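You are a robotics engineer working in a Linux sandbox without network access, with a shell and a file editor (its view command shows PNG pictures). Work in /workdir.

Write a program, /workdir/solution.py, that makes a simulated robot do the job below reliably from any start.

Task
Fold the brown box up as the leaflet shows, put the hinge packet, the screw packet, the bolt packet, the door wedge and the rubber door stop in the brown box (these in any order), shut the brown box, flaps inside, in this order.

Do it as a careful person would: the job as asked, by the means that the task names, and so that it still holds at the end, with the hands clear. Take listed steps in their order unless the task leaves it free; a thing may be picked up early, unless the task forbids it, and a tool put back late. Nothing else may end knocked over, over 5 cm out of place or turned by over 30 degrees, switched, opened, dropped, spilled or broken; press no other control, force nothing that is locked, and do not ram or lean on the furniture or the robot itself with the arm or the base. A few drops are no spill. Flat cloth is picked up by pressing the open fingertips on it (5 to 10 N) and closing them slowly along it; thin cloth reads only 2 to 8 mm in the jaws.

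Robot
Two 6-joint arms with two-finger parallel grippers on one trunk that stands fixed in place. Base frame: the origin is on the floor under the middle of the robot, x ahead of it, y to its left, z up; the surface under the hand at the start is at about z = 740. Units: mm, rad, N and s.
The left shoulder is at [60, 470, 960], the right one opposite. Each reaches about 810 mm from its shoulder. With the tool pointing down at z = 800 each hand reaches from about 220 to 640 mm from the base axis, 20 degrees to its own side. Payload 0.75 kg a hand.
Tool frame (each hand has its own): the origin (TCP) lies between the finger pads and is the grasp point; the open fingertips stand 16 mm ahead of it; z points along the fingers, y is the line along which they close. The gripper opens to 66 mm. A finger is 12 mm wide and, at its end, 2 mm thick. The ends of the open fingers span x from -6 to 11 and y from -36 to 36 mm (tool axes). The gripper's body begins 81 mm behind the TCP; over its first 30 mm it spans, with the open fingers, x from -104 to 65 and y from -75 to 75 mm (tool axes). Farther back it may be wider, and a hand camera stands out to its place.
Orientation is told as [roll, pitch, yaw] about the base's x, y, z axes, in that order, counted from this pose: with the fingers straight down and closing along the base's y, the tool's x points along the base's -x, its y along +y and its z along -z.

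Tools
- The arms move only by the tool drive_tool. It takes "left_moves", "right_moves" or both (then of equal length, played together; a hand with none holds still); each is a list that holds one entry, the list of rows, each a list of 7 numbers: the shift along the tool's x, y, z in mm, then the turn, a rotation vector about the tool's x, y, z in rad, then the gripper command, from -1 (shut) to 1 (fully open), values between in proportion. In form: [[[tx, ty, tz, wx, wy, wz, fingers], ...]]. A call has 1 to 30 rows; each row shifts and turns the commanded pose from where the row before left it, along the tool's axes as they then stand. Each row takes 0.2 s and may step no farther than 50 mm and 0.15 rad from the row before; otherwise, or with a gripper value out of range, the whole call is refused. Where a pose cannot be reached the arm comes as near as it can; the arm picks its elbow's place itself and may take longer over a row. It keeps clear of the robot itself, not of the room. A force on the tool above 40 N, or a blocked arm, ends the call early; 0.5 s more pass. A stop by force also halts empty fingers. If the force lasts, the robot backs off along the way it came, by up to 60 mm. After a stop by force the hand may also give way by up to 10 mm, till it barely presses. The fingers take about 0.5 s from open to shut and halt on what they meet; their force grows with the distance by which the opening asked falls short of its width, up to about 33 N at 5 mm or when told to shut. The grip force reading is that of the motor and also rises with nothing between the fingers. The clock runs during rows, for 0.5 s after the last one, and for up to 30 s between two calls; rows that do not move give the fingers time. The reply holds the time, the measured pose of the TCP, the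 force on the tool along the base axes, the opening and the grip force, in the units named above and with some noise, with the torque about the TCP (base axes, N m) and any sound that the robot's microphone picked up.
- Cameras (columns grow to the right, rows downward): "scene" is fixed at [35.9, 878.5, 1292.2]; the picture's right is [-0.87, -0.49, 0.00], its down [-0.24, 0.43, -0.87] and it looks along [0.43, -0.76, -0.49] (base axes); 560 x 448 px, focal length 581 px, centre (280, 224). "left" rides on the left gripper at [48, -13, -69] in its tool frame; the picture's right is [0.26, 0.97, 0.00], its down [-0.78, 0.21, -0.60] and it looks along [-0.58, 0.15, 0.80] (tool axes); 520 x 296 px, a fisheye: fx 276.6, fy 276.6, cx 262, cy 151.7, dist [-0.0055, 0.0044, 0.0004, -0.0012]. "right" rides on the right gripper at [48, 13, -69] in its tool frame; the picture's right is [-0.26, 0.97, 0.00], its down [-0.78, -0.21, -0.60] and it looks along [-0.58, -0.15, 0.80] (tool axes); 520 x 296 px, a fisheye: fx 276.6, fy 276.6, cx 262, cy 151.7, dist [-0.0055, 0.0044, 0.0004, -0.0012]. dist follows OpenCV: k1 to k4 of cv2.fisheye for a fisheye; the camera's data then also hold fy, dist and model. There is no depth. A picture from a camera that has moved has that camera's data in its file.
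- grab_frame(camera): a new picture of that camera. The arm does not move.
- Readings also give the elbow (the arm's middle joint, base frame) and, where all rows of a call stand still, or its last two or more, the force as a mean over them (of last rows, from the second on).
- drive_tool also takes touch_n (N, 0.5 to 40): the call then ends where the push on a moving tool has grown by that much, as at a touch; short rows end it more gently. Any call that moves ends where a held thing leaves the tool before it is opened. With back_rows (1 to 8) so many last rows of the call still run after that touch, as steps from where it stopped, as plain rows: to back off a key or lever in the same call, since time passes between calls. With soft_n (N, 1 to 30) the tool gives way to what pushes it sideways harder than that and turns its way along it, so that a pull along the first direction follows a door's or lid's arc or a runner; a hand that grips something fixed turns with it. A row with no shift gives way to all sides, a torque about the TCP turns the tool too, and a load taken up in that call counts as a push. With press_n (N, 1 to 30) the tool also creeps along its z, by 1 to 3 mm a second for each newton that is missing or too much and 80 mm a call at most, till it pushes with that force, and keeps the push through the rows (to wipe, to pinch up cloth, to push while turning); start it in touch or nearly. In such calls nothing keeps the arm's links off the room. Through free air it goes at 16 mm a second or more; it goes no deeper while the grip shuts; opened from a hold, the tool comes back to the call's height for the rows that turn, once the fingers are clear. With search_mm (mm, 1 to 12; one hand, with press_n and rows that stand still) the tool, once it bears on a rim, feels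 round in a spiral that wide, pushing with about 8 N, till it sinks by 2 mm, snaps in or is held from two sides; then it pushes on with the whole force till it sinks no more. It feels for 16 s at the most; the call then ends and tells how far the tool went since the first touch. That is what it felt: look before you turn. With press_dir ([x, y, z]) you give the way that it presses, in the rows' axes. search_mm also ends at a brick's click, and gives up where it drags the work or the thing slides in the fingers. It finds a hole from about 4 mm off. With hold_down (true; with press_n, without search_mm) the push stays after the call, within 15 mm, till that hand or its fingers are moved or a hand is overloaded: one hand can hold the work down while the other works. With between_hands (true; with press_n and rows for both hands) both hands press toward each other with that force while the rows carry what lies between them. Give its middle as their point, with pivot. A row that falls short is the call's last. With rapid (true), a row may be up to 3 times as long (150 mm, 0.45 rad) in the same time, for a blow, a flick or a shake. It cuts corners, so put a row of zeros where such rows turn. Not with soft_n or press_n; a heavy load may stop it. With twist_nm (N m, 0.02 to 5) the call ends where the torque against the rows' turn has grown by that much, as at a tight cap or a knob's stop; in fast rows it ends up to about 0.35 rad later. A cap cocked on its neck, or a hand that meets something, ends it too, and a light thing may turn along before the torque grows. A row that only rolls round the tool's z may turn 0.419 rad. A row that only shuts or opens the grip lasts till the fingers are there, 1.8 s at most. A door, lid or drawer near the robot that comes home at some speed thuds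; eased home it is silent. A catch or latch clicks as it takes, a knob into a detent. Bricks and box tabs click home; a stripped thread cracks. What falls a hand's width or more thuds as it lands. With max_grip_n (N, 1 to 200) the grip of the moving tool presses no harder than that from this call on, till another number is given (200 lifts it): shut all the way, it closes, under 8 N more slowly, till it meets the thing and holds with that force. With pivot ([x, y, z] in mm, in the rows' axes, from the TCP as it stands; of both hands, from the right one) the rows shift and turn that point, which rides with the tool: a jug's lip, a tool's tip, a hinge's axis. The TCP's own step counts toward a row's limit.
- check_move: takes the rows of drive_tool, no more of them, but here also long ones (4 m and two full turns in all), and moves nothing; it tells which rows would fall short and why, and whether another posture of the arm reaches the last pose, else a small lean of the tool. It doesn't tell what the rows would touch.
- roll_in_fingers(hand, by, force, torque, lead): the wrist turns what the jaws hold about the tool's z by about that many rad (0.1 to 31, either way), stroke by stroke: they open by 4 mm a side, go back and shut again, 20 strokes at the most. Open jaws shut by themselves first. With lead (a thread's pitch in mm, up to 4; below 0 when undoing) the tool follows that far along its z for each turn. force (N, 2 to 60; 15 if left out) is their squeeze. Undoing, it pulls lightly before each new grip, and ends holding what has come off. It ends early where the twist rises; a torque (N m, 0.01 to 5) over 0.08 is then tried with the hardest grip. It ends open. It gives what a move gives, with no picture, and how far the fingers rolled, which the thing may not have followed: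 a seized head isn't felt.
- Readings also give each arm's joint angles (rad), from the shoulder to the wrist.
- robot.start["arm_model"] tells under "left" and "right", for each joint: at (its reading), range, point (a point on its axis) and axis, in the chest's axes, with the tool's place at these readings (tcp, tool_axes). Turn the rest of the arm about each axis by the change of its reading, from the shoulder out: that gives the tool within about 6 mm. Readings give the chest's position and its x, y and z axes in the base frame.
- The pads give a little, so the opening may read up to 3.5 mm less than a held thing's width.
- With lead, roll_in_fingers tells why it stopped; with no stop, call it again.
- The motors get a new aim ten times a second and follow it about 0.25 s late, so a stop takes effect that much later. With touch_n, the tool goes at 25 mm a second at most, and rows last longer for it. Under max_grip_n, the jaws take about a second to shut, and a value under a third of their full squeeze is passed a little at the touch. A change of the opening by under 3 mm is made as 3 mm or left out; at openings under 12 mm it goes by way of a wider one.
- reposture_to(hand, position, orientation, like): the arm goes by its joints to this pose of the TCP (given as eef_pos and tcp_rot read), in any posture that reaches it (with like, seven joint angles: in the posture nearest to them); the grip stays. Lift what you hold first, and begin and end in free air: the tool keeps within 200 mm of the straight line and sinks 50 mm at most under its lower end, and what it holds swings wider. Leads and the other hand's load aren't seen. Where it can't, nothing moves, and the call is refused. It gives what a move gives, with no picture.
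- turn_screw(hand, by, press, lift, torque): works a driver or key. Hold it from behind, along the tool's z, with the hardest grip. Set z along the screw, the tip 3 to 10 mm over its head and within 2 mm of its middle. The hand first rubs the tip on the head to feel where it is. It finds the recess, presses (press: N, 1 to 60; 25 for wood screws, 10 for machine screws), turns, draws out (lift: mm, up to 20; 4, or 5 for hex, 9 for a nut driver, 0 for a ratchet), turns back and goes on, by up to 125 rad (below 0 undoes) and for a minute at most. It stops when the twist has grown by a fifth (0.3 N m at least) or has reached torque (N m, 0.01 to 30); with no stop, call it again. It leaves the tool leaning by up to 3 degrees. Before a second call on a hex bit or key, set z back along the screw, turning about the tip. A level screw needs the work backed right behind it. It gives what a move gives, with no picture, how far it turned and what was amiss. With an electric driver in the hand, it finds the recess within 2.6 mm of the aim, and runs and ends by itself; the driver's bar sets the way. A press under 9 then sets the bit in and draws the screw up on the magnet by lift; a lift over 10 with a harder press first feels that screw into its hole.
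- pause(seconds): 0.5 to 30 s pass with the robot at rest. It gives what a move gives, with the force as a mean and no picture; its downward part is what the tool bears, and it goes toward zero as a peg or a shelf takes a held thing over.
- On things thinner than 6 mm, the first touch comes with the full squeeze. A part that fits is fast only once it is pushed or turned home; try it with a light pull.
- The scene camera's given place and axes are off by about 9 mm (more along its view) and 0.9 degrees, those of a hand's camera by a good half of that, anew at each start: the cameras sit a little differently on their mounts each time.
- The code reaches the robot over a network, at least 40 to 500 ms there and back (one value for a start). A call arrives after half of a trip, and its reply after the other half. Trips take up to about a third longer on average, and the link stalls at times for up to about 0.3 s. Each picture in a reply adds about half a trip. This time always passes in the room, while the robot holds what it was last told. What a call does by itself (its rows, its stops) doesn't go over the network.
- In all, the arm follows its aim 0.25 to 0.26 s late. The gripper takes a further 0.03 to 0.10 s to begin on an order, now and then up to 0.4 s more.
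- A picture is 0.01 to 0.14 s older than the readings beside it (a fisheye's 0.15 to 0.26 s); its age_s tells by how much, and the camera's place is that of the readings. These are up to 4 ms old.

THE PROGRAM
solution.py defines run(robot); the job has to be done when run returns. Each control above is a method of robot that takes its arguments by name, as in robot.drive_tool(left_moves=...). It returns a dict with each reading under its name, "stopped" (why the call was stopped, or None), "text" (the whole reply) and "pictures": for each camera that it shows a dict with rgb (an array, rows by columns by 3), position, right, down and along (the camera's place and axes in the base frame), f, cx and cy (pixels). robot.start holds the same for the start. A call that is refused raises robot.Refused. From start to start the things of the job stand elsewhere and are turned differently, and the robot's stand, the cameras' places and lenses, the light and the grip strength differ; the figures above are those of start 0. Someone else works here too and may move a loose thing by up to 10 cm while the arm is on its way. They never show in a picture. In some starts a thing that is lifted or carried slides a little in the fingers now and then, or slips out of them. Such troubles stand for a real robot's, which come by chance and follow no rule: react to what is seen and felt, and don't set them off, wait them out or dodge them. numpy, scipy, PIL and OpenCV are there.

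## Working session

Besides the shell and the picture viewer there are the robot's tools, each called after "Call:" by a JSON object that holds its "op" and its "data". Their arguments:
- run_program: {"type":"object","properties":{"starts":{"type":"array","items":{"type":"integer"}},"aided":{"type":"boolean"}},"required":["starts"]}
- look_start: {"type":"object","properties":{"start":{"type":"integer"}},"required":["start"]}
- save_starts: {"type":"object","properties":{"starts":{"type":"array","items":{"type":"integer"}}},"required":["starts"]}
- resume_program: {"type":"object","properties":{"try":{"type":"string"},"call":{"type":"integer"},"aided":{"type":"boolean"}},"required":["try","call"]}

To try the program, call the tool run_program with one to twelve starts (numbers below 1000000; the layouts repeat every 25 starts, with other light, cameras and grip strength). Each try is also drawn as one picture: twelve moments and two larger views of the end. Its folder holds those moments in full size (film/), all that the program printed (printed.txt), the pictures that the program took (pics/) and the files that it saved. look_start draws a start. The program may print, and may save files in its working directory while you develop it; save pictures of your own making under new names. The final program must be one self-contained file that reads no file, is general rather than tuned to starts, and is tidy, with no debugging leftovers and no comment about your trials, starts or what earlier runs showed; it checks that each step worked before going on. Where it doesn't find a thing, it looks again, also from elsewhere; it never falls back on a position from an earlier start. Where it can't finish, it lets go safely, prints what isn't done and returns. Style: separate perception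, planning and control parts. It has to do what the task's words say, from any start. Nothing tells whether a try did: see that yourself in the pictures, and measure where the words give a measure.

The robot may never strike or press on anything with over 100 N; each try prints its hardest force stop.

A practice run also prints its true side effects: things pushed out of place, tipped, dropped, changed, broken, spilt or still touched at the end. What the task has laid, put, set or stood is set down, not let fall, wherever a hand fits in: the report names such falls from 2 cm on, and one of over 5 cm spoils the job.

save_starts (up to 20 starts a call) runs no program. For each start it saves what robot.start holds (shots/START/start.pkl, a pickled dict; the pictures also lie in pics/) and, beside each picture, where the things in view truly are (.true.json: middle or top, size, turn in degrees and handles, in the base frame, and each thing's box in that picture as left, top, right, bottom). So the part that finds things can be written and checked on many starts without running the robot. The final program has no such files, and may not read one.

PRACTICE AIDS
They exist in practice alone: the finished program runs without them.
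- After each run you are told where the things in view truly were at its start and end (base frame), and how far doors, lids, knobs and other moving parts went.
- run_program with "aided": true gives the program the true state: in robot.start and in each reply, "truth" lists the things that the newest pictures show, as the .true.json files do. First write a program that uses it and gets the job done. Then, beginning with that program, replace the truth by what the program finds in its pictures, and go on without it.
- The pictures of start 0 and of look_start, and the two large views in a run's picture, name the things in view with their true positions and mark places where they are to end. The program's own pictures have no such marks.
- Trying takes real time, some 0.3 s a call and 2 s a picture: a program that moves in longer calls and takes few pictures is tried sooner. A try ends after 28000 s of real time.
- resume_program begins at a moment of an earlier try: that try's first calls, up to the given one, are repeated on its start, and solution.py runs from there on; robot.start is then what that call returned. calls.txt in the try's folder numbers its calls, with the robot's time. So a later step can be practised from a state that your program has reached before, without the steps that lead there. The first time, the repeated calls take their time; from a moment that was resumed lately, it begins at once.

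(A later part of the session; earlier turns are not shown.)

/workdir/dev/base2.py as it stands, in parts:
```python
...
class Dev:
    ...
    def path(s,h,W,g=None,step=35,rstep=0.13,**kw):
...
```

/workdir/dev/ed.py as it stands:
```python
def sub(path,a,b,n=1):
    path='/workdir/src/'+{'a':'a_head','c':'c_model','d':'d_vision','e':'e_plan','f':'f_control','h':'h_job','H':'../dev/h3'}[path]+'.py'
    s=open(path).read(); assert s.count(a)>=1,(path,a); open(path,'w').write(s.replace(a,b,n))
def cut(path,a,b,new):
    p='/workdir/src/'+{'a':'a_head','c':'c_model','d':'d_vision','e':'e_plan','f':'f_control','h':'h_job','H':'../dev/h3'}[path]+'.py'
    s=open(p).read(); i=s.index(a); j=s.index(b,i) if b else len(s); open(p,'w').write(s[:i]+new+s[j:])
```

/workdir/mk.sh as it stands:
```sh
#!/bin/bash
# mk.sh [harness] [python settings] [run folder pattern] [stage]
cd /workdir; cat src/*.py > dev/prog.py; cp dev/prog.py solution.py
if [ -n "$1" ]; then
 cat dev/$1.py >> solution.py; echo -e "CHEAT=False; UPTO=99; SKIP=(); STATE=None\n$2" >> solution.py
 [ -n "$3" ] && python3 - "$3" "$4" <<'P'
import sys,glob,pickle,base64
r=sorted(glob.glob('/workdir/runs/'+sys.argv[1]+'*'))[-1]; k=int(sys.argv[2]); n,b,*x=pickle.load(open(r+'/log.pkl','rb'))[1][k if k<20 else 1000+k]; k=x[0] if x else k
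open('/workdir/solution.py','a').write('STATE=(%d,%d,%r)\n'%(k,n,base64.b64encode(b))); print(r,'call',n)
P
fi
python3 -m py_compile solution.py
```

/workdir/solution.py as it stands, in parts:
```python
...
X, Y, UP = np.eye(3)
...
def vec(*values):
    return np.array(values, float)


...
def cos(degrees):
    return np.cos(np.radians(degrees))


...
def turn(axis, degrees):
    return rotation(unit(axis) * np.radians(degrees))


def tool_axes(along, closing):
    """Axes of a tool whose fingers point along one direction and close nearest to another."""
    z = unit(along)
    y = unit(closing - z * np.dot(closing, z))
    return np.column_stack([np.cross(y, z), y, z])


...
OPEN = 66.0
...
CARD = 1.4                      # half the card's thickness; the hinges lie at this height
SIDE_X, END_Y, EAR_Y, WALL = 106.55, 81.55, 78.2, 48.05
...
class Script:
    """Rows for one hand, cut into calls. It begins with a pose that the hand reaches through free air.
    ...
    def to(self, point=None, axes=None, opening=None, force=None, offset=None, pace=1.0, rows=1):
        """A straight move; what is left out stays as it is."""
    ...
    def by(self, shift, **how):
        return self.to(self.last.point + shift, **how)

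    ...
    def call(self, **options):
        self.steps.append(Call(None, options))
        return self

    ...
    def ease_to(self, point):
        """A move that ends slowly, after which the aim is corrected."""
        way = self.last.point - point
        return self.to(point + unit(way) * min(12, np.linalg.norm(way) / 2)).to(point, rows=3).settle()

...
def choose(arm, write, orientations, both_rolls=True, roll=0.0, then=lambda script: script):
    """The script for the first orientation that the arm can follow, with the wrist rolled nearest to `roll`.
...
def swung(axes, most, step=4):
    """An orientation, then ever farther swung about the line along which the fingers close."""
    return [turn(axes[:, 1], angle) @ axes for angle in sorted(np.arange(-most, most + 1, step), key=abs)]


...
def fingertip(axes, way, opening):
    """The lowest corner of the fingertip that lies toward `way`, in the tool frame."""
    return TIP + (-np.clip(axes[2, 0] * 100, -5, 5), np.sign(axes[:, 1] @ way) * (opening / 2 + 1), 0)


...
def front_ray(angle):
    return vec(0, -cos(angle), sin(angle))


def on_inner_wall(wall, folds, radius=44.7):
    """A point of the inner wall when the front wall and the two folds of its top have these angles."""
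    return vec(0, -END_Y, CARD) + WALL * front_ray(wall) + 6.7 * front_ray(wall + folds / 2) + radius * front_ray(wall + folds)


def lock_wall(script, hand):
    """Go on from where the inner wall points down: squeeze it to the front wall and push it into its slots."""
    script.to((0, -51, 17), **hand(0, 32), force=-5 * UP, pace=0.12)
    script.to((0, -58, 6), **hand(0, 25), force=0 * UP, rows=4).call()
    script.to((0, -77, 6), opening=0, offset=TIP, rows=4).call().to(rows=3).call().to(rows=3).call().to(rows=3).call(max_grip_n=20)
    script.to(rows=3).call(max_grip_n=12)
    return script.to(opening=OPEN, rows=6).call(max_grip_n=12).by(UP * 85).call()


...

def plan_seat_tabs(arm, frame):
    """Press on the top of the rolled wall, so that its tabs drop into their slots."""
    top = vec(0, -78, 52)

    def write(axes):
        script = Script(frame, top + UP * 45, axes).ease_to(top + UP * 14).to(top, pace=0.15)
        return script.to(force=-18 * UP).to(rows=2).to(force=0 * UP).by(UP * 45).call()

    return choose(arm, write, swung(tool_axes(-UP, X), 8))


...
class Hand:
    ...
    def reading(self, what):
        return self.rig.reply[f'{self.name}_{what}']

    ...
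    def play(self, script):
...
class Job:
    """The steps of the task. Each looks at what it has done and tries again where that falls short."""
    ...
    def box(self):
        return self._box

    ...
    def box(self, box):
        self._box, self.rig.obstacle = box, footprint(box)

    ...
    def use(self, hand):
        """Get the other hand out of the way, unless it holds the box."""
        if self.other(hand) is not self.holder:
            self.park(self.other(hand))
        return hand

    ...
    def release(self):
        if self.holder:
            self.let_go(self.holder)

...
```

Call:
{"op": "resume_program", "data": {"try": "057_start17", "call": 275, "aided": true}}

```text
start 17: the program ran to its end; ended at 733 s after 38 calls; force stops 0; side effects: none; picture: runs/060_start17/film.png
truly, at the start (base frame, mm): brown box middle [358.0, 66.0, 741.0], turned -170.0 degrees; hinge packet middle [226.0, 352.0, 749.0], turned 25.0 degrees; brown box inside top [358.0, 64.0, 743.0], turned -170.0 degrees; screw packet middle [567.0, 426.0, 750.0], turned 42.0 degrees; bolt packet middle [467.0, 357.0, 749.0], turned -53.0 degrees; door wedge middle [282.0, -412.0, 750.0], turned 168.0 degrees; rubber door stop middle [642.0, -150.0, 750.0], turned 124.0 degrees; brown box inner wall middle [330.0, 223.0, 741.0], turned to -0.0 degrees (shut 90.0, open 0.0); brown box wall top middle [335.0, 197.0, 741.0], turned to -0.0 degrees (shut 90.0, open 0.0); brown box right back ear middle [248.0, -61.0, 741.0], turned to 0.0 degrees (shut 90.0, open 0.0); brown box front wall middle [340.0, 170.0, 741.0], turned to -0.0 degrees (shut 90.0, open 0.0); brown box right lid wing middle [275.0, -161.0, 741.0], turned to 0.0 degrees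 (shut 90.0, open 0.0); brown box back wall middle [376.0, -39.0, 741.0], turned to -0.0 degrees (shut 90.0, open 0.0); brown box left front ear middle [468.0, 194.0, 741.0], turned to -0.0 degrees (shut 90.0, open 0.0); brown box right side middle [229.0, 43.0, 741.0], turned to 0.0 degrees (shut 90.0, open 0.0); brown box lid middle [393.0, -138.0, 741.0], turned to 0.0 degrees (shut 90.0, open 0.0)
truly, at the end (base frame, mm): brown box middle [397.0, 68.0, 742.0], turned -179.0 degrees; hinge packet middle [226.0, 352.0, 749.0], turned 25.0 degrees; brown box inside top [397.0, 66.0, 743.0], turned -179.0 degrees; screw packet middle [567.0, 426.0, 750.0], turned 42.0 degrees; bolt packet middle [467.0, 357.0, 749.0], turned -53.0 degrees; door wedge middle [282.0, -412.0, 750.0], turned 168.0 degrees; rubber door stop middle [642.0, -150.0, 750.0], turned 124.0 degrees; brown box lid flap middle [403.0, -234.0, 742.0], turned to 0.0 degrees (shut 90.0, open 0.0); brown box wall top middle [395.0, 185.0, 777.0], turned to 52.9 degrees (shut 90.0, open 0.0); brown box inner wall middle [395.0, 166.0, 795.0], turned to 46.4 degrees (shut 90.0, open 0.0); brown box front wall middle [395.0, 167.0, 758.0], turned to 42.1 degrees (shut 90.0, open 0.0); brown box right front ear middle [317.0, 147.0, 767.0], turned to 86.1 degrees (shut 90.0, open 0.0); brown box left front ear middle [475.0, 151.0, 768.0], turned to 84.0 degrees (shut 90.0, open 0.0); brown box right lid wing middle [281.0, -144.0, 742.0], turned to 0.2 degrees (shut 90.0, open 0.0); brown box lid middle [401.0, -138.0, 741.0], turned to 0.0 degrees (shut 90.0, open 0.0); brown box left lid wing middle [522.0, -139.0, 742.0], turned to 0.2 degrees (shut 90.0, open 0.0)
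truly, parts that move: brown box inner wall turns from 90 (shut) to 0 (open) degrees: -0 at the start, -0 to 83.8 on the way, 46.4 at the end; brown box wall top turns from 90 (shut) to 0 (open) degrees: -0 at the start, -0 to 98 on the way, 52.9 at the end; brown box right back ear turns from 90 (shut) to 0 (open) degrees: 0 at the start, 0 to 85.4 on the way, 85.4 at the end; brown box front wall turns from 90 (shut) to 0 (open) degrees: -0 at the start, -0 to 90.6 on the way, 42.1 at the end; brown box right lid wing turns from 90 (shut) to 0 (open) degrees: 0 at the start, 0 to 0.2 on the way, 0.2 at the end; brown box back wall turns from 90 (shut) to 0 (open) degrees: -0 at the start, -0 to 0.1 on the way, -0 at the end; brown box left front ear turns from 90 (shut) to 0 (open) degrees: -0 at the start, -0 to 91.6 on the way, 84 at the end; brown box right side turns from 90 (shut) to 0 (open) degrees: 0 at the start, 0 to 86.7 on the way, 86.7 at the end
```

```bash
cd /workdir/dev; d=$(ls -d ../runs/* | tail -1); cat $d/out.txt; python3 lg.py $(basename $d) 282 306 lm
```

```text
start 17:38:08
== 5 exp call 275 t None real 0 cpu 1
== end call 313 t 732.5 real 106 cpu 2 rows 179
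282 l [-5 -124 77] [-6 -58 77] z[-1 0] F[5 -7 2] w65.6 g0 
      -> 401,63,741 y-180 t0 iw8.8 wt34.7 fw90.0
284 l [-5 -80 11] [-5 -54 12] z[-2 1] F[2 -0 8] w25.7 g4 
      -> 401,64,741 y-180 t0 iw57.9 fw90.6 wt98.0
286 l [-5 -80 11] [-5 -59 12] z[-2 1] F[-5 5 1] w21.1 g32 
      -> 401,64,741 y-180 t0 iw73.5 fw88.6 wt88.9
288 l [-5 -80 11] [-5 -61 12] z[-2 1] F[-4 4 1] w19.2 g26 
      -> 401,64,741 y-180 t0 iw79.3 fw88.6 wt85.1
290 l [-5 -80 11] [-5 -61 12] z[-2 1] F[-4 5 0] w18.9 g25 
      -> 401,64,741 y-180 t0 iw80.7 fw88.6 wt84.2
292 l [-5 -80 11] [-5 -62 12] z[-2 1] F[-3 5 0] w18.6 g19 
      -> 401,64,741 y-180 t0 iw83.3 fw88.6 wt82.5
294 l [-5 -80 11] [-5 -62 12] z[-2 1] F[-1 3 -1] w18.6 g14 
      -> 401,64,741 y-180 t0 iw83.8 fw88.6 wt82.2
296 l [-4 -105 10] [-4 -39 12] z[-1 1] F[-2 2 0] w65.9 g0 
      -> 401,64,741 y-180 t0 fw54.1 iw46.4 wt53.0
298 l [-5 -108 89] [-4 -42 90] z[-1 0] F[-1 -0 -3] w65.9 g0 
      -> 401,64,741 y-180 t0 iw46.4 wt52.9 fw50.4
300 
      -> 401,64,741 y-180 t0 iw46.3 wt52.8 fw49.9
302 l [-36 -76 68] [30 -76 67] z[-1 1] F[-0 0 4] w65.9 g0 
      -> 401,64,741 y-180 t0 iw47.7 wt55.2 fw48.5
304 l [-34 -77 64] [31 -77 63] z[-0 0] F[4 -4 2] w65.9 g0 
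      -> 400,65,742 y-179 t0 iw50.2 wt58.0 fw46.1
306 l [-33 -79 92] [33 -79 93] z[0 0] F[-1 1 -3] w65.9 g0 
      -> 397,68,742 y-179 t0 iw46.4 wt52.9 fw42.1
```

```bash
cd /workdir; python3 - <<'E'
import sys; sys.path.insert(0,'dev')
from ed import *
cut('e',"def lock_wall(","def plan_seat_tabs",'''def rock_wall(script, width):
    """Squeeze the rolled wall with a hand that leans inward and then rights itself.

    The inner finger so rises with the inner wall while its tabs ride over the floor to their slots.
    """
    level = tool_axes(-UP, Y * np.sign(script.last.axes[1, 1]))
    top, lean = vec(0, -END_Y - CARD, 49), turn(X, -9) @ level

    def on_outer_finger(opening):
        return fingertip(level, -Y, opening - 2) - UP * 43

    script.to(top, lean, width + 6, -8 * UP, on_outer_finger(width + 6), pace=0.3).call(max_grip_n=12)
    script.to(opening=0, offset=on_outer_finger(width + 3), rows=3)
    return script.to(axes=turn(X, 1) @ level, offset=on_outer_finger(max(10, width - 9)), rows=7).to(rows=2).call()


def plan_roll(arm, frame, wall, folds):
    """Raise the front wall and roll the inner wall over the ears, till the fingers have both between them.

    A lying wall is scooped up by its inner wall. One that has sprung back is pushed up from behind.
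    """
    def write(axes):
        def hand(tilt, opening):
            return dict(axes=turn(X, tilt) @ axes, opening=opening, offset=fingertip(axes, Y, opening))

        def behind_inner_wall(angle):
            bent, tilt = folds + np.interp(angle, (0, 10, 90), (10, 22, 25)), np.interp(angle, (15, 70), (38, 0))
            point = (on_inner_wall(angle, bent) - 3 * front_ray(angle + bent + 90)
                     - np.interp(angle, (0, 60, 90), (24, 22, 12.7)) * front_ray(min(angle + bent, 107 - tilt)))
            return dict(point=np.maximum(point, (-np.inf, -np.inf, 3)), **hand(tilt, np.interp(angle, (50, 85), (0, OPEN))))

        if folds > 75:
            bent, tilt = min(folds, 115), 12
            behind = vec(0, -END_Y - WALL * cos(wall) - 14 + OPEN, 38)
            script = Script(frame, behind + UP * 80, **hand(tilt, OPEN)).ease_to(behind + UP * 40).to(behind, pace=0.4)
            script.to((0, -86 + OPEN, 46), force=Y * 5, pace=0.15).by(UP * 8, pace=0.15).call()
        else:
            bent, tilt, first = folds + 25, 0, behind_inner_wall(wall)
            start = first['point'] - Y * 23
            script = Script(frame, start + UP * 90, first['axes'], 0, first['offset']).ease_to(start + UP * 17)
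            script.to(start, pace=0.17).by(Y * 23, pace=0.17)
            for angle in np.linspace(wall, 90, int((90 - wall) / 5) + 2):
                script.to(**behind_inner_wall(angle), pace=0.35)
            script.call()
        for angle in np.linspace(bent, 132, int((132 - bent) / 8) + 2)[not tilt:]:
            point = on_inner_wall(92, angle, 32) - 3 * front_ray(182 + angle)
            room = 85 if tilt else np.interp(angle, (112, 132), (94, 87))
            script.to(point, **hand(np.interp(angle, (bent, 132), (tilt, 0)), min(OPEN, point[1] + room)),
                      force=0 * UP, pace=0.23)
        return script.to((0, -52, 16), **hand(0, 32), force=-6 * UP, pace=0.12).call()

    return choose(arm, write, swung(tool_axes(-UP, Y), 8))


''')
E
cat > dev/x2.py <<'E'
def exp(job):
    hand=job.front
    hand.play(plan_roll(hand.arm,job.box.pose,0,21)); job.release(); job.use(hand)
    w=25
    for k in range(3):
        hand.play(rock_wall(hand.script(job.box.pose),w)); w=hand.reading('width')
        if w<11: break
    s=hand.script(job.box.pose); s.to(axes=turn(X,-5)@s.last.axes,rows=3).call().to(rows=3).call(max_grip_n=14).to(opening=OPEN,force=0*UP,rows=6).call(max_grip_n=14).by(UP*70)
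    hand.play(s)
    hand.play(plan_seat_tabs(hand.arm,job.box.pose))
_steps=Job.steps
Job.steps=lambda job:_steps(job)[:5]+[('exp',lambda:exp(job))]
E
./mk.sh h3 "CHEAT=True; SPY={5:WALLS}" 057_start17 275; cat dev/x2.py >> solution.py
```

```text
/workdir/runs/057_start17 call 275
```

Call:
{"op": "resume_program", "data": {"try": "057_start17", "call": 275, "aided": true}}

```text
start 17: the program ran to its end; ended at 701 s after 15 calls; force stops 1, the hardest at 40 N; side effects: kit box is still touched; kit box front is still touched; kit box roll is still touched; kit box inner is still touched; picture: runs/061_start17/film.png
truly, at the start (base frame, mm): brown box middle [358.0, 66.0, 741.0], turned -170.0 degrees; hinge packet middle [226.0, 352.0, 749.0], turned 25.0 degrees; brown box inside top [358.0, 64.0, 743.0], turned -170.0 degrees; screw packet middle [567.0, 426.0, 750.0], turned 42.0 degrees; bolt packet middle [467.0, 357.0, 749.0], turned -53.0 degrees; door wedge middle [282.0, -412.0, 750.0], turned 168.0 degrees; rubber door stop middle [642.0, -150.0, 750.0], turned 124.0 degrees; brown box inner wall middle [330.0, 223.0, 741.0], turned to -0.0 degrees (shut 90.0, open 0.0); brown box wall top middle [335.0, 197.0, 741.0], turned to -0.0 degrees (shut 90.0, open 0.0); brown box right back ear middle [248.0, -61.0, 741.0], turned to 0.0 degrees (shut 90.0, open 0.0); brown box front wall middle [340.0, 170.0, 741.0], turned to -0.0 degrees (shut 90.0, open 0.0); brown box right lid wing middle [275.0, -161.0, 741.0], turned to 0.0 degrees (shut 90.0, open 0.0); brown box back wall middle [376.0, -39.0, 741.0], turned to -0.0 degrees (shut 90.0, open 0.0); brown box left front ear middle [468.0, 194.0, 741.0], turned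 to -0.0 degrees (shut 90.0, open 0.0); brown box right side middle [229.0, 43.0, 741.0], turned to 0.0 degrees (shut 90.0, open 0.0); brown box lid middle [393.0, -138.0, 741.0], turned to 0.0 degrees (shut 90.0, open 0.0)
truly, at the end (base frame, mm): brown box middle [404.0, 62.0, 741.0], turned 179.0 degrees; hinge packet middle [226.0, 352.0, 749.0], turned 25.0 degrees; brown box inside top [404.0, 60.0, 743.0], turned 179.0 degrees; screw packet middle [567.0, 426.0, 750.0], turned 42.0 degrees; bolt packet middle [467.0, 357.0, 749.0], turned -53.0 degrees; door wedge middle [282.0, -412.0, 750.0], turned 168.0 degrees; rubber door stop middle [642.0, -150.0, 750.0], turned 124.0 degrees; brown box wall top middle [405.0, 139.0, 790.0], turned to 81.3 degrees (shut 90.0, open 0.0); brown box inner wall middle [405.0, 112.0, 789.0], turned to 10.8 degrees (shut 90.0, open 0.0); brown box front wall middle [405.0, 143.0, 766.0], turned to 90.7 degrees (shut 90.0, open 0.0); brown box back wall middle [403.0, -44.0, 742.0], turned to 0.1 degrees (shut 90.0, open 0.0); brown box left back ear middle [483.0, -21.0, 766.0], turned to 83.7 degrees (shut 90.0, open 0.0); brown box left front ear middle [483.0, 136.0, 766.0], turned to 94.6 degrees (shut 90.0, open 0.0); brown box right front ear middle [327.0, 138.0, 766.0], turned to 94.5 degrees (shut 90.0, open 0.0); brown box right back ear middle [323.0, -18.0, 766.0], turned to 85.4 degrees (shut 90.0, open 0.0); brown box left side middle [511.0, 60.0, 766.0], turned to 88.3 degrees (shut 90.0, open 0.0)
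truly, parts that move: brown box inner wall turns from 90 (shut) to 0 (open) degrees: -0 at the start, -0 to 13.4 on the way, 10.8 at the end; brown box wall top turns from 90 (shut) to 0 (open) degrees: -0 at the start, -0 to 81.4 on the way, 81.3 at the end; brown box right back ear turns from 90 (shut) to 0 (open) degrees: 0 at the start, 0 to 85.4 on the way, 85.4 at the end; brown box front wall turns from 90 (shut) to 0 (open) degrees: -0 at the start, -0 to 90.7 on the way, 90.7 at the end; brown box right lid wing turns from 90 (shut) to 0 (open) degrees: 0 at the start, 0 to 0 on the way, 0 at the end; brown box back wall turns from 90 (shut) to 0 (open) degrees: -0 at the start, -0 to 0.2 on the way, 0.1 at the end; brown box left front ear turns from 90 (shut) to 0 (open) degrees: -0 at the start, -0 to 94.6 on the way, 94.6 at the end; brown box right side turns from 90 (shut) to 0 (open) degrees: 0 at the start, 0 to 86.6 on the way, 86.6 at the end
```

```bash
cd /workdir/dev; d=$(ls -d ../runs/* | tail -1); cat $d/out.txt; python3 lg.py $(basename $d) 280 320 lm
```

```text
start 17:43:44
== 5 exp call 275 t None real 0 cpu 1
   ! 286 stopped in row 16 (left hand): the force on the tool passed its limit at 40 N (the readings are from after the None
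FAILED 287 Blocked('stopped in row 16 (left hand): the force on the tool passed its limit at 40 N (the readings are from after the stop); the commanded pose is now the measured one')

280 l [-1 -178 24] [-1 -178 24] z[-0 38] F[-1 0 -3] w0.0 g25 
      -> 401,64,741 y-180 t0 iw3.3 wt18.0 fw0.0
282 l [-4 -126 72] [-4 -104 74] z[-1 6] F[7 -7 2] w21.9 g0 
      -> 404,61,741 y179 t0 iw13.4 wt57.4 fw39.4
284 l [-6 -123 80] [-6 -58 80] z[-2 0] F[5 -8 1] w65.6 g0 
      -> 404,62,741 y179 t0 iw11.3 wt51.7 fw76.2
286 l [-6 -76 49] [-6 -43 50] z[-3 2] F[-1 1 5] w34.0 g3 stopped in row 16 (left hand): the force on the tool passed 
      -> 404,62,741 y179 t0 wt81.4 iw10.8 fw90.7
```

```bash
cd /workdir; python3 - <<'E'
import sys; sys.path.insert(0,'dev')
from ed import *
sub('e',"""            start = first['point'] - Y * 23
""","""            start = vec(0, on_inner_wall(wall, folds)[1] - 18, 3) if wall < 25 else first['point'] - Y * 35
""")
E
./mk.sh h3 "CHEAT=True; SPY={5:WALLS+('left front ear','right front ear')}" 057_start17 275; cat dev/x2.py >> solution.py
```

```text
/workdir/runs/057_start17 call 275
```

Call:
{"op": "resume_program", "data": {"try": "057_start17", "call": 275, "aided": true}}

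```text
start 17: the program ran to its end; ended at 730 s after 36 calls; force stops 0; side effects: none; picture: runs/062_start17/film.png
truly, at the start (base frame, mm): brown box middle [358.0, 66.0, 741.0], turned -170.0 degrees; hinge packet middle [226.0, 352.0, 749.0], turned 25.0 degrees; brown box inside top [358.0, 64.0, 743.0], turned -170.0 degrees; screw packet middle [567.0, 426.0, 750.0], turned 42.0 degrees; bolt packet middle [467.0, 357.0, 749.0], turned -53.0 degrees; door wedge middle [282.0, -412.0, 750.0], turned 168.0 degrees; rubber door stop middle [642.0, -150.0, 750.0], turned 124.0 degrees; brown box inner wall middle [330.0, 223.0, 741.0], turned to -0.0 degrees (shut 90.0, open 0.0); brown box wall top middle [335.0, 197.0, 741.0], turned to -0.0 degrees (shut 90.0, open 0.0); brown box right back ear middle [248.0, -61.0, 741.0], turned to 0.0 degrees (shut 90.0, open 0.0); brown box front wall middle [340.0, 170.0, 741.0], turned to -0.0 degrees (shut 90.0, open 0.0); brown box right lid wing middle [275.0, -161.0, 741.0], turned to 0.0 degrees (shut 90.0, open 0.0); brown box back wall middle [376.0, -39.0, 741.0], turned to -0.0 degrees (shut 90.0, open 0.0); brown box left front ear middle [468.0, 194.0, 741.0], turned to -0.0 degrees (shut 90.0, open 0.0); brown box right side middle [229.0, 43.0, 741.0], turned to 0.0 degrees (shut 90.0, open 0.0); brown box lid middle [393.0, -138.0, 741.0], turned to 0.0 degrees (shut 90.0, open 0.0)
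truly, at the end (base frame, mm): brown box middle [403.0, 42.0, 741.0], turned 180.0 degrees; hinge packet middle [226.0, 352.0, 749.0], turned 25.0 degrees; brown box inside top [403.0, 41.0, 743.0], turned 180.0 degrees; screw packet middle [567.0, 426.0, 750.0], turned 42.0 degrees; bolt packet middle [467.0, 357.0, 749.0], turned -53.0 degrees; door wedge middle [282.0, -412.0, 750.0], turned 168.0 degrees; rubber door stop middle [642.0, -150.0, 750.0], turned 124.0 degrees; brown box lid flap middle [402.0, -260.0, 742.0], turned to 0.0 degrees (shut 90.0, open 0.0); brown box right lid wing middle [282.0, -167.0, 742.0], turned to 0.2 degrees (shut 90.0, open 0.0); brown box lid middle [403.0, -164.0, 741.0], turned to -0.0 degrees (shut 90.0, open 0.0); brown box wall top middle [403.0, 121.0, 790.0], turned to 76.7 degrees (shut 90.0, open 0.0); brown box right front ear middle [326.0, 121.0, 766.0], turned to 89.6 degrees (shut 90.0, open 0.0); brown box front wall middle [403.0, 124.0, 766.0], turned to 89.6 degrees (shut 90.0, open 0.0); brown box inner wall middle [403.0, 117.0, 768.0], turned to 102.3 degrees (shut 90.0, open 0.0); brown box left lid wing middle [523.0, -167.0, 742.0], turned to 0.2 degrees (shut 90.0, open 0.0); brown box left front ear middle [481.0, 120.0, 766.0], turned to 89.6 degrees (shut 90.0, open 0.0)
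truly, parts that move: brown box inner wall turns from 90 (shut) to 0 (open) degrees: -0 at the start, -0 to 110.5 on the way, 102.3 at the end; brown box wall top turns from 90 (shut) to 0 (open) degrees: -0 at the start, -0 to 97.3 on the way, 76.7 at the end; brown box right back ear turns from 90 (shut) to 0 (open) degrees: 0 at the start, 0 to 85.4 on the way, 84.9 at the end; brown box front wall turns from 90 (shut) to 0 (open) degrees: -0 at the start, -0 to 90.6 on the way, 89.6 at the end; brown box right lid wing turns from 90 (shut) to 0 (open) degrees: 0 at the start, 0 to 0.2 on the way, 0.2 at the end; brown box back wall turns from 90 (shut) to 0 (open) degrees: -0 at the start, -0 to 0.1 on the way, 0 at the end; brown box left front ear turns from 90 (shut) to 0 (open) degrees: -0 at the start, -0 to 92.3 on the way, 89.6 at the end; brown box right side turns from 90 (shut) to 0 (open) degrees: 0 at the start, 0 to 90 on the way, 89.2 at the end
```

```bash
cd /workdir/dev; d=$(ls -d ../runs/* | tail -1); cat $d/out.txt; python3 lg.py $(basename $d) 280 320 lm
```

```text
start 17:47:25
== 5 exp call 275 t None real 0 cpu 1
== end call 311 t 729.9 real 91 cpu 2 rows 176
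280 l [-4 -123 70] [-4 -107 72] z[-1 8] F[6 -7 3] w16.5 g0 
      -> 401,64,741 y-180 t0 iw12.1 wt41.2 fw51.1 fle83.7 rfe85.8
282 l [-6 -123 79] [-7 -58 79] z[-1 0] F[6 -8 2] w65.6 g0 
      -> 401,64,741 y-180 t0 iw8.4 wt33.1 fw90.6 fle92.3 rfe91.2
284 l [-4 -81 17] [-4 -49 17] z[-2 1] F[-2 3 6] w32.4 g1 
      -> 401,64,741 y-180 t0 iw48.2 fw88.4 wt97.3 fle89.5 rfe89.5
286 
      -> 401,68,741 y-179 t0 iw53.1 fw88.4 wt96.0 fle89.5 rfe89.5
288 
      -> 401,68,741 y-179 t0 iw53.1 fw88.4 wt96.0 fle89.5 rfe89.5
290 
      -> 401,68,741 y-179 t0 iw53.1 fw88.4 wt96.3 fle89.5 rfe89.5
292 l [-3 -87 7] [-4 -56 3] z[-1 -8] F[7 -7 10] w30.8 g6 
      -> 402,68,741 y-179 t0 iw57.9 fw89.6 wt96.5 fle89.6 rfe89.6
294 l [-2 -79 4] [-2 -70 4] z[-1 1] F[-5 6 -1] w8.1 g32 
      -> 400,62,743 y-180 t1 fw90.0 iw110.5 wt69.6 fle89.6 rfe89.6
296 l [-2 -80 4] [-2 -72 3] z[-1 -4] F[5 -5 7] w8.4 g33 
      -> 400,64,741 y-180 t0 fw90.4 iw106.8 wt73.5 fle89.8 rfe89.8
298 l [-2 -81 4] [-2 -72 3] z[-1 -4] F[4 -4 5] w8.9 g15 
      -> 400,64,741 y-180 t0 fw90.0 iw106.0 wt74.3 fle89.6 rfe89.6
300 l [-5 -111 7] [-5 -45 3] z[-1 -4] F[3 -4 2] w65.9 g0 
      -> 403,42,741 y180 t0 fw89.6 iw102.3 wt76.6 fle89.6 rfe89.6
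302 l [-5 -108 77] [-5 -42 73] z[-1 -3] F[-1 0 -3] w65.9 g0 
      -> 403,42,741 y180 t0 wt76.7 fw89.6 iw102.3 fle89.6 rfe89.6
304 l [-37 -77 68] [29 -77 67] z[-1 1] F[1 1 2] w65.9 g0 
      -> 403,42,741 y180 t0 wt76.7 fw89.6 iw102.3 rfe89.6 fle89.6
306 l [-36 -78 64] [30 -78 63] z[-1 0] F[5 -4 -0] w65.9 g0 
      -> 403,42,741 y180 t0 wt76.7 fw89.6 iw102.3 rfe89.6 fle89.6
308 l [-34 -78 92] [32 -78 91] z[-0 0] F[-0 1 -4] w65.9 g0 
      -> 403,42,741 y180 t0 wt76.7 iw102.3 fw89.6 rfe89.6 fle89.6
310 l [51 -370 228] [52 -304 228] z[0 0] F[-5 1 1] w65.9 g0 
      -> 403,42,741 y180 t0 wt76.7 rfe89.6 fw89.6 iw102.3 fle89.6
```

```bash
cd /workdir/dev; python3 lg.py 057_start9 298 306 r;  sed -n '/^== 6/,$p' ../runs/057_start9/out.txt | cut -c1-130; python3 lg.py 057_start9 420 499 lrm
```

```text
298 r [117 232 29] [83 232 5] z[35 -0] F[6 6 26] w41.0 g0 
299 r [147 229 72] [81 229 70] z[2 0] F[0 1 -4] w65.9 g0 
300 r [97 177 182] [160 177 163] z[-17 1] F[-1 -0 -4] w65.9 g0 
301 look [392.4 -21.4 740. ] -180 {'right lid wing': 1}
302 r [148 229 22] [82 229 24] z[-2 -0] F[-0 -1 2] w65.9 g0 
303 r [149 231 9] [83 231 12] z[-2 -0] F[-1 -1 2] w65.9 g0 
304 r [150 232 2] [84 232 5] z[-2 0] F[-0 -1 1] w65.9 g0 stopped in row 9 (right hand): the force on the tool passed 
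305 r [151 234 68] [86 234 69] z[-1 1] F[1 -0 -3] w65.9 g0 
306 r [152 234 69] [86 234 71] z[-1 1] F[-0 1 -3] w65.9 g0 
== 6 fold the wings and the flap of the lid call 284 t 736.4 real 1323 cpu 94
292 r 392,-23,-180 d[-4. -1.] -0 s0.99/102 
301 r 392,-21,-180 d[-4. -2.] -0 s0.99/91 *rlw 1/0
   ! 304 stopped in row 9 (right hand): the force on the tool passed its limit at 40 N (the readings are from after the None
folding the right lid wing: stopped in row 9 (right hand): the force on the tool passed its limit at 40 N (the readings are from a
309 r 393,-22,-180 d[-6. -2.] -0 s0.92/120 *rlw 9/0
319 r 391,-20,-180 d[-4. -2.] -0 s0.99/92 *rlw 3/0
329 r 392,-20,-180 d[-6. -2.] -0 s0.99/88 rs 91/87 *rlw 7/10
339 r 392,-19,-180 d[-6. -3.] -0 s0.98/76 rs 91/87 *rlw 32/31
350 r 393,-18,-180 d[-5. -3.] -0 s0.74/122 wt 69/53 *rlw 78/77
358 r 392,-18,-180 d[-4. -2.] -0 s0.79/133 *rlw 95/97
367 r 394,-18,-180 d[-6. -2.] -0 s0.95/103 *llw 5/3
377 r 392,-18,180 d[-6. -2.] 0 s0.94/93 *llw 28/26
387 r 387,-17,180 d[-5. -2.] 0 s0.77/109 *llw 70/67
395 r 390,-17,180 d[-5. -2.] 0 s0.84/122 *llw 114/97
404 r 390,-20,-180 d[-3.  0.] -0 s0.93/89 *fl 34/26
413 r 391,-18,-180 d[-3. -0.] -0 s0.89/84 *fl 57/53
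420 r 394,-15,-180 d[-4. -1.] -0 s0.91/54 *fl 69/70
== 7 raise the back wall and the lid call 420 t 1071.1 real 1841 cpu 114
435 r 393,-13,-179 d[-5. -2.] -1 s0.78/117 fw 82/51 wt 49/54 iw 105/66
446 r 394,-12,-178 d[-4. -2.] -1 s0.85/133 *bw 19/20
459 l 404,-11,180 d[-5. -3.] 0 s0.90/117 iw 69/63 *bw 32/37 *lid 11/?
478 l 414,-9,179 d[-5. -3.] -1 s0.93/99 fw 55/51 iw 69/63 *bw 31/? *lid 17/6
499 l 425,-9,178 d[-5. -3.] -1 s0.90/111 fw 55/51 iw 69/63 *bw 35/? *lid 15/7
== 8 put the fittings in the box call 499 t 1212.5 real 2137 cpu 124
505 l 395,11,-178 d[-5. -4.] -1 s0.94/113 fw 55/51 wt 51/41 iw 68/63 ls 91/86
507 hinge  322,479,158 [-3.6 -0.5] 0  0.34
519 l 395,10,-178 d[-5. -3.] -1 s0.91/86 iw 68/63
FAILED 519 AttributeError("'NoneType' object has no attribute 'rgb'")
  File "solution.py", line 2221, in find_fitting
    f=_ff(view,name,floor); T={t['name']:t for t in _S['truth']}.get(name)
  File "solution.py", line 732, in find_fitting
    image, levels = likeness(view, name)
                    ~~~~~~~~^^^^^^^^^^^^
  File "solution.py", line 703, in likeness
    red, green, blue = np.moveaxis(np.log(view.rgb + 12), -1, 0)
                                          ^^^^^^^^

420 look [394.  -14.6 740.1] -180 {'lid flap': 69}
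421 r [55 354 227] [56 420 228] z[-0 0] F[-4 -1 0] w65.9 g0 
      -> 390,-16,741 y180 t0 fl70 rlw97 lid0 llw97 bw-0
423 l [124 -28 63] [95 -28 63] z[0 44] F[0 0 2] w29.4 g0 
      -> 390,-16,741 y180 t0 bw-0
425 l [122 -27 64] [93 -28 64] z[-0 44] F[-0 -1 -4] w29.4 g0 
      -> 390,-16,741 y180 t0 bw-0
427 l [122 -25 69] [92 -25 69] z[-0 45] F[-1 1 -4] w29.4 g0 
      -> 390,-16,741 y180 t0 bw-0
429 l [107 -21 40] [105 -21 40] z[-0 46] F[3 -5 7] w1.9 g32 
      -> 388,-14,741 y-180 t0 bw0
431 l [107 -21 40] [105 -21 40] z[-0 46] F[4 -6 16] w1.9 g33 
      -> 388,-14,741 y-180 t0 bw0
433 r [55 244 173] [-11 244 174] z[-1 0] F[4 4 0] w65.9 g0 
      -> 388,-15,741 y-180 t0 fl70 bw0 rlw96
435 look [393.1 -13.1 741.2] -179 {}
436 r [115 209 60] [79 209 54] z[10 -22] F[-1 -1 3] w35.8 g0 
      -> 389,-15,742 y-180 t0 rlw96 lid-0 fl70
438 r [101 210 14] [99 210 14] z[10 -22] F[-2 -0 2] w1.9 g33 
      -> 388,-16,741 y180 t0 rlw100 lid-1 fl70
440 r [97 128 123] [95 128 123] z[10 42] F[6 12 -1] w1.9 g33 
      -> 390,-14,741 y-179 t0 rlw101 lid5 fl70
442 r [105 182 146] [66 186 139] z[10 6] F[1 -1 -4] w39.7 g0 
      -> 390,-14,741 y-179 t0 rlw97 fl70 lid-1
444 r [54 228 214] [-12 229 213] z[0 0] F[-0 -0 -3] w65.9 g0 
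      -> 390,-14,741 y-179 t0 fl70 bw20 rlw97
446 look [394.4 -12.  739.2] -178 {'back wall': 19}
447 r [0 302 29] [0 302 29] z[1 -45] F[5 1 4] w0.0 g24 
      -> 390,-14,741 y-179 t0 fl70 lid-1 llw97
449 r [-6 49 145] [-6 49 145] z[-1 -42] F[6 7 1] w0.0 g24 
      -> 390,-14,741 y-179 t0 lid20 fl69 rlw97 llw97
451 r [-2 251 171] [-2 251 171] z[-0 -45] F[1 -1 -3] w0.0 g25 
      -> 390,-14,741 y-179 t0 fl69 lid6 llw97
453 l [124 -47 97] [89 -46 97] z[1 45] F[-3 5 -4] w35.5 g0 
      -> 399,-14,741 y180 t0 fl69 lid5 llw97
455 r [63 356 229] [65 422 229] z[-1 -0] F[-4 -0 1] w65.9 g0 
      -> 399,-14,741 y180 t0 fl69 bw37
457 l [8 -11 205] [74 -12 201] z[-3 7] F[5 -10 -2] w65.6 g0 
      -> 399,-14,741 y180 t0 fl69 rlw97 bw37
459 look [403.6 -11.1 742.8] 180 {'back wall': 32, 'lid': 11}
460 l [121 -25 72] [91 -25 72] z[-0 45] F[-0 -1 3] w29.8 g0 
      -> 399,-14,741 y180 t0 bw37 fl69
462 l [105 -21 41] [103 -21 41] z[-0 46] F[1 -1 4] w1.9 g33 
      -> 400,-13,742 y-180 t0 bw36 fl69
464 l [105 -21 41] [103 -21 41] z[-0 46] F[0 -0 11] w1.9 g33 
      -> 400,-13,741 y-180 t0 bw36 fl69
466 r [-0 273 86] [-0 273 86] z[-0 -45] F[-2 -0 3] w0.0 g26 
      -> 400,-13,741 y-180 t0 fl69 lid5 rlw97
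468 r [-4 47 150] [-4 47 150] z[-1 -42] F[4 5 2] w0.0 g26 
      -> 400,-13,741 y-180 t0 lid20 fl69 rlw97 llw97
470 r [-0 251 176] [-0 251 176] z[-0 -45] F[2 -0 -4] w0.0 g26 
      -> 400,-13,741 y-180 t0 fl69 lid6 rlw97
472 l [125 -47 101] [90 -47 101] z[-0 45] F[-3 4 -4] w35.5 g0 
      -> 409,-12,741 y178 t0 fl69 lid6 llw97
474 r [60 358 229] [61 424 228] z[-0 -0] F[-4 -1 0] w65.9 g0 
      -> 409,-12,741 y178 t0 fl69 bw40
476 l [10 -13 209] [75 -13 205] z[-4 7] F[6 -10 -2] w65.9 g0 
      -> 409,-12,741 y178 t0 fl69 rlw97 lid6
478 look [414.   -9.3 743.2] 179 {'back wall': 31, 'lid': 17}
479 l [120 -25 74] [91 -25 74] z[-0 45] F[-1 1 3] w29.8 g0 
      -> 409,-12,741 y178 t0 bw40 rlw97
481 l [105 -22 41] [103 -22 41] z[-0 46] F[4 -3 5] w1.9 g33 
      -> 410,-11,741 y179 t0 bw39 fl69
483 l [105 -22 41] [103 -22 41] z[-0 46] F[3 -4 17] w1.9 g33 
      -> 410,-11,741 y179 t0 bw39 fl69
485 r [-0 282 79] [-0 282 79] z[-0 -45] F[-1 -0 3] w0.0 g23 
      -> 410,-11,741 y179 t0 fl69 lid5 rlw96
487 r [-1 280 77] [-1 280 77] z[-0 -45] F[5 1 2] w0.0 g23 
      -> 410,-11,741 y179 t0 fl69 lid5 rlw96
489 r [-3 44 150] [-3 44 150] z[-1 -41] F[5 7 1] w0.0 g24 
      -> 410,-11,741 y179 t0 lid22 fl69 rlw96 llw97
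491 r [-1 248 179] [-1 248 179] z[0 -45] F[1 -0 -3] w0.0 g24 
      -> 410,-11,741 y179 t0 fl69 lid7 rlw96
493 l [125 -47 97] [88 -47 97] z[0 45] F[-4 4 -3] w36.5 g0 
      -> 420,-12,741 y177 t0 fl69 lid7 rlw96 llw97
495 r [63 360 229] [62 425 229] z[-0 -0] F[-5 -1 1] w65.6 g0 
      -> 420,-12,741 y177 t0 fl69 rlw96
497 l [11 -10 207] [77 -10 203] z[-4 6] F[6 -10 -3] w65.9 g0 
      -> 420,-12,741 y177 t0 rlw96 fl69 lid7
499 look [425.4  -9.1 743.1] 178 {'back wall': 35, 'lid': 15}
```

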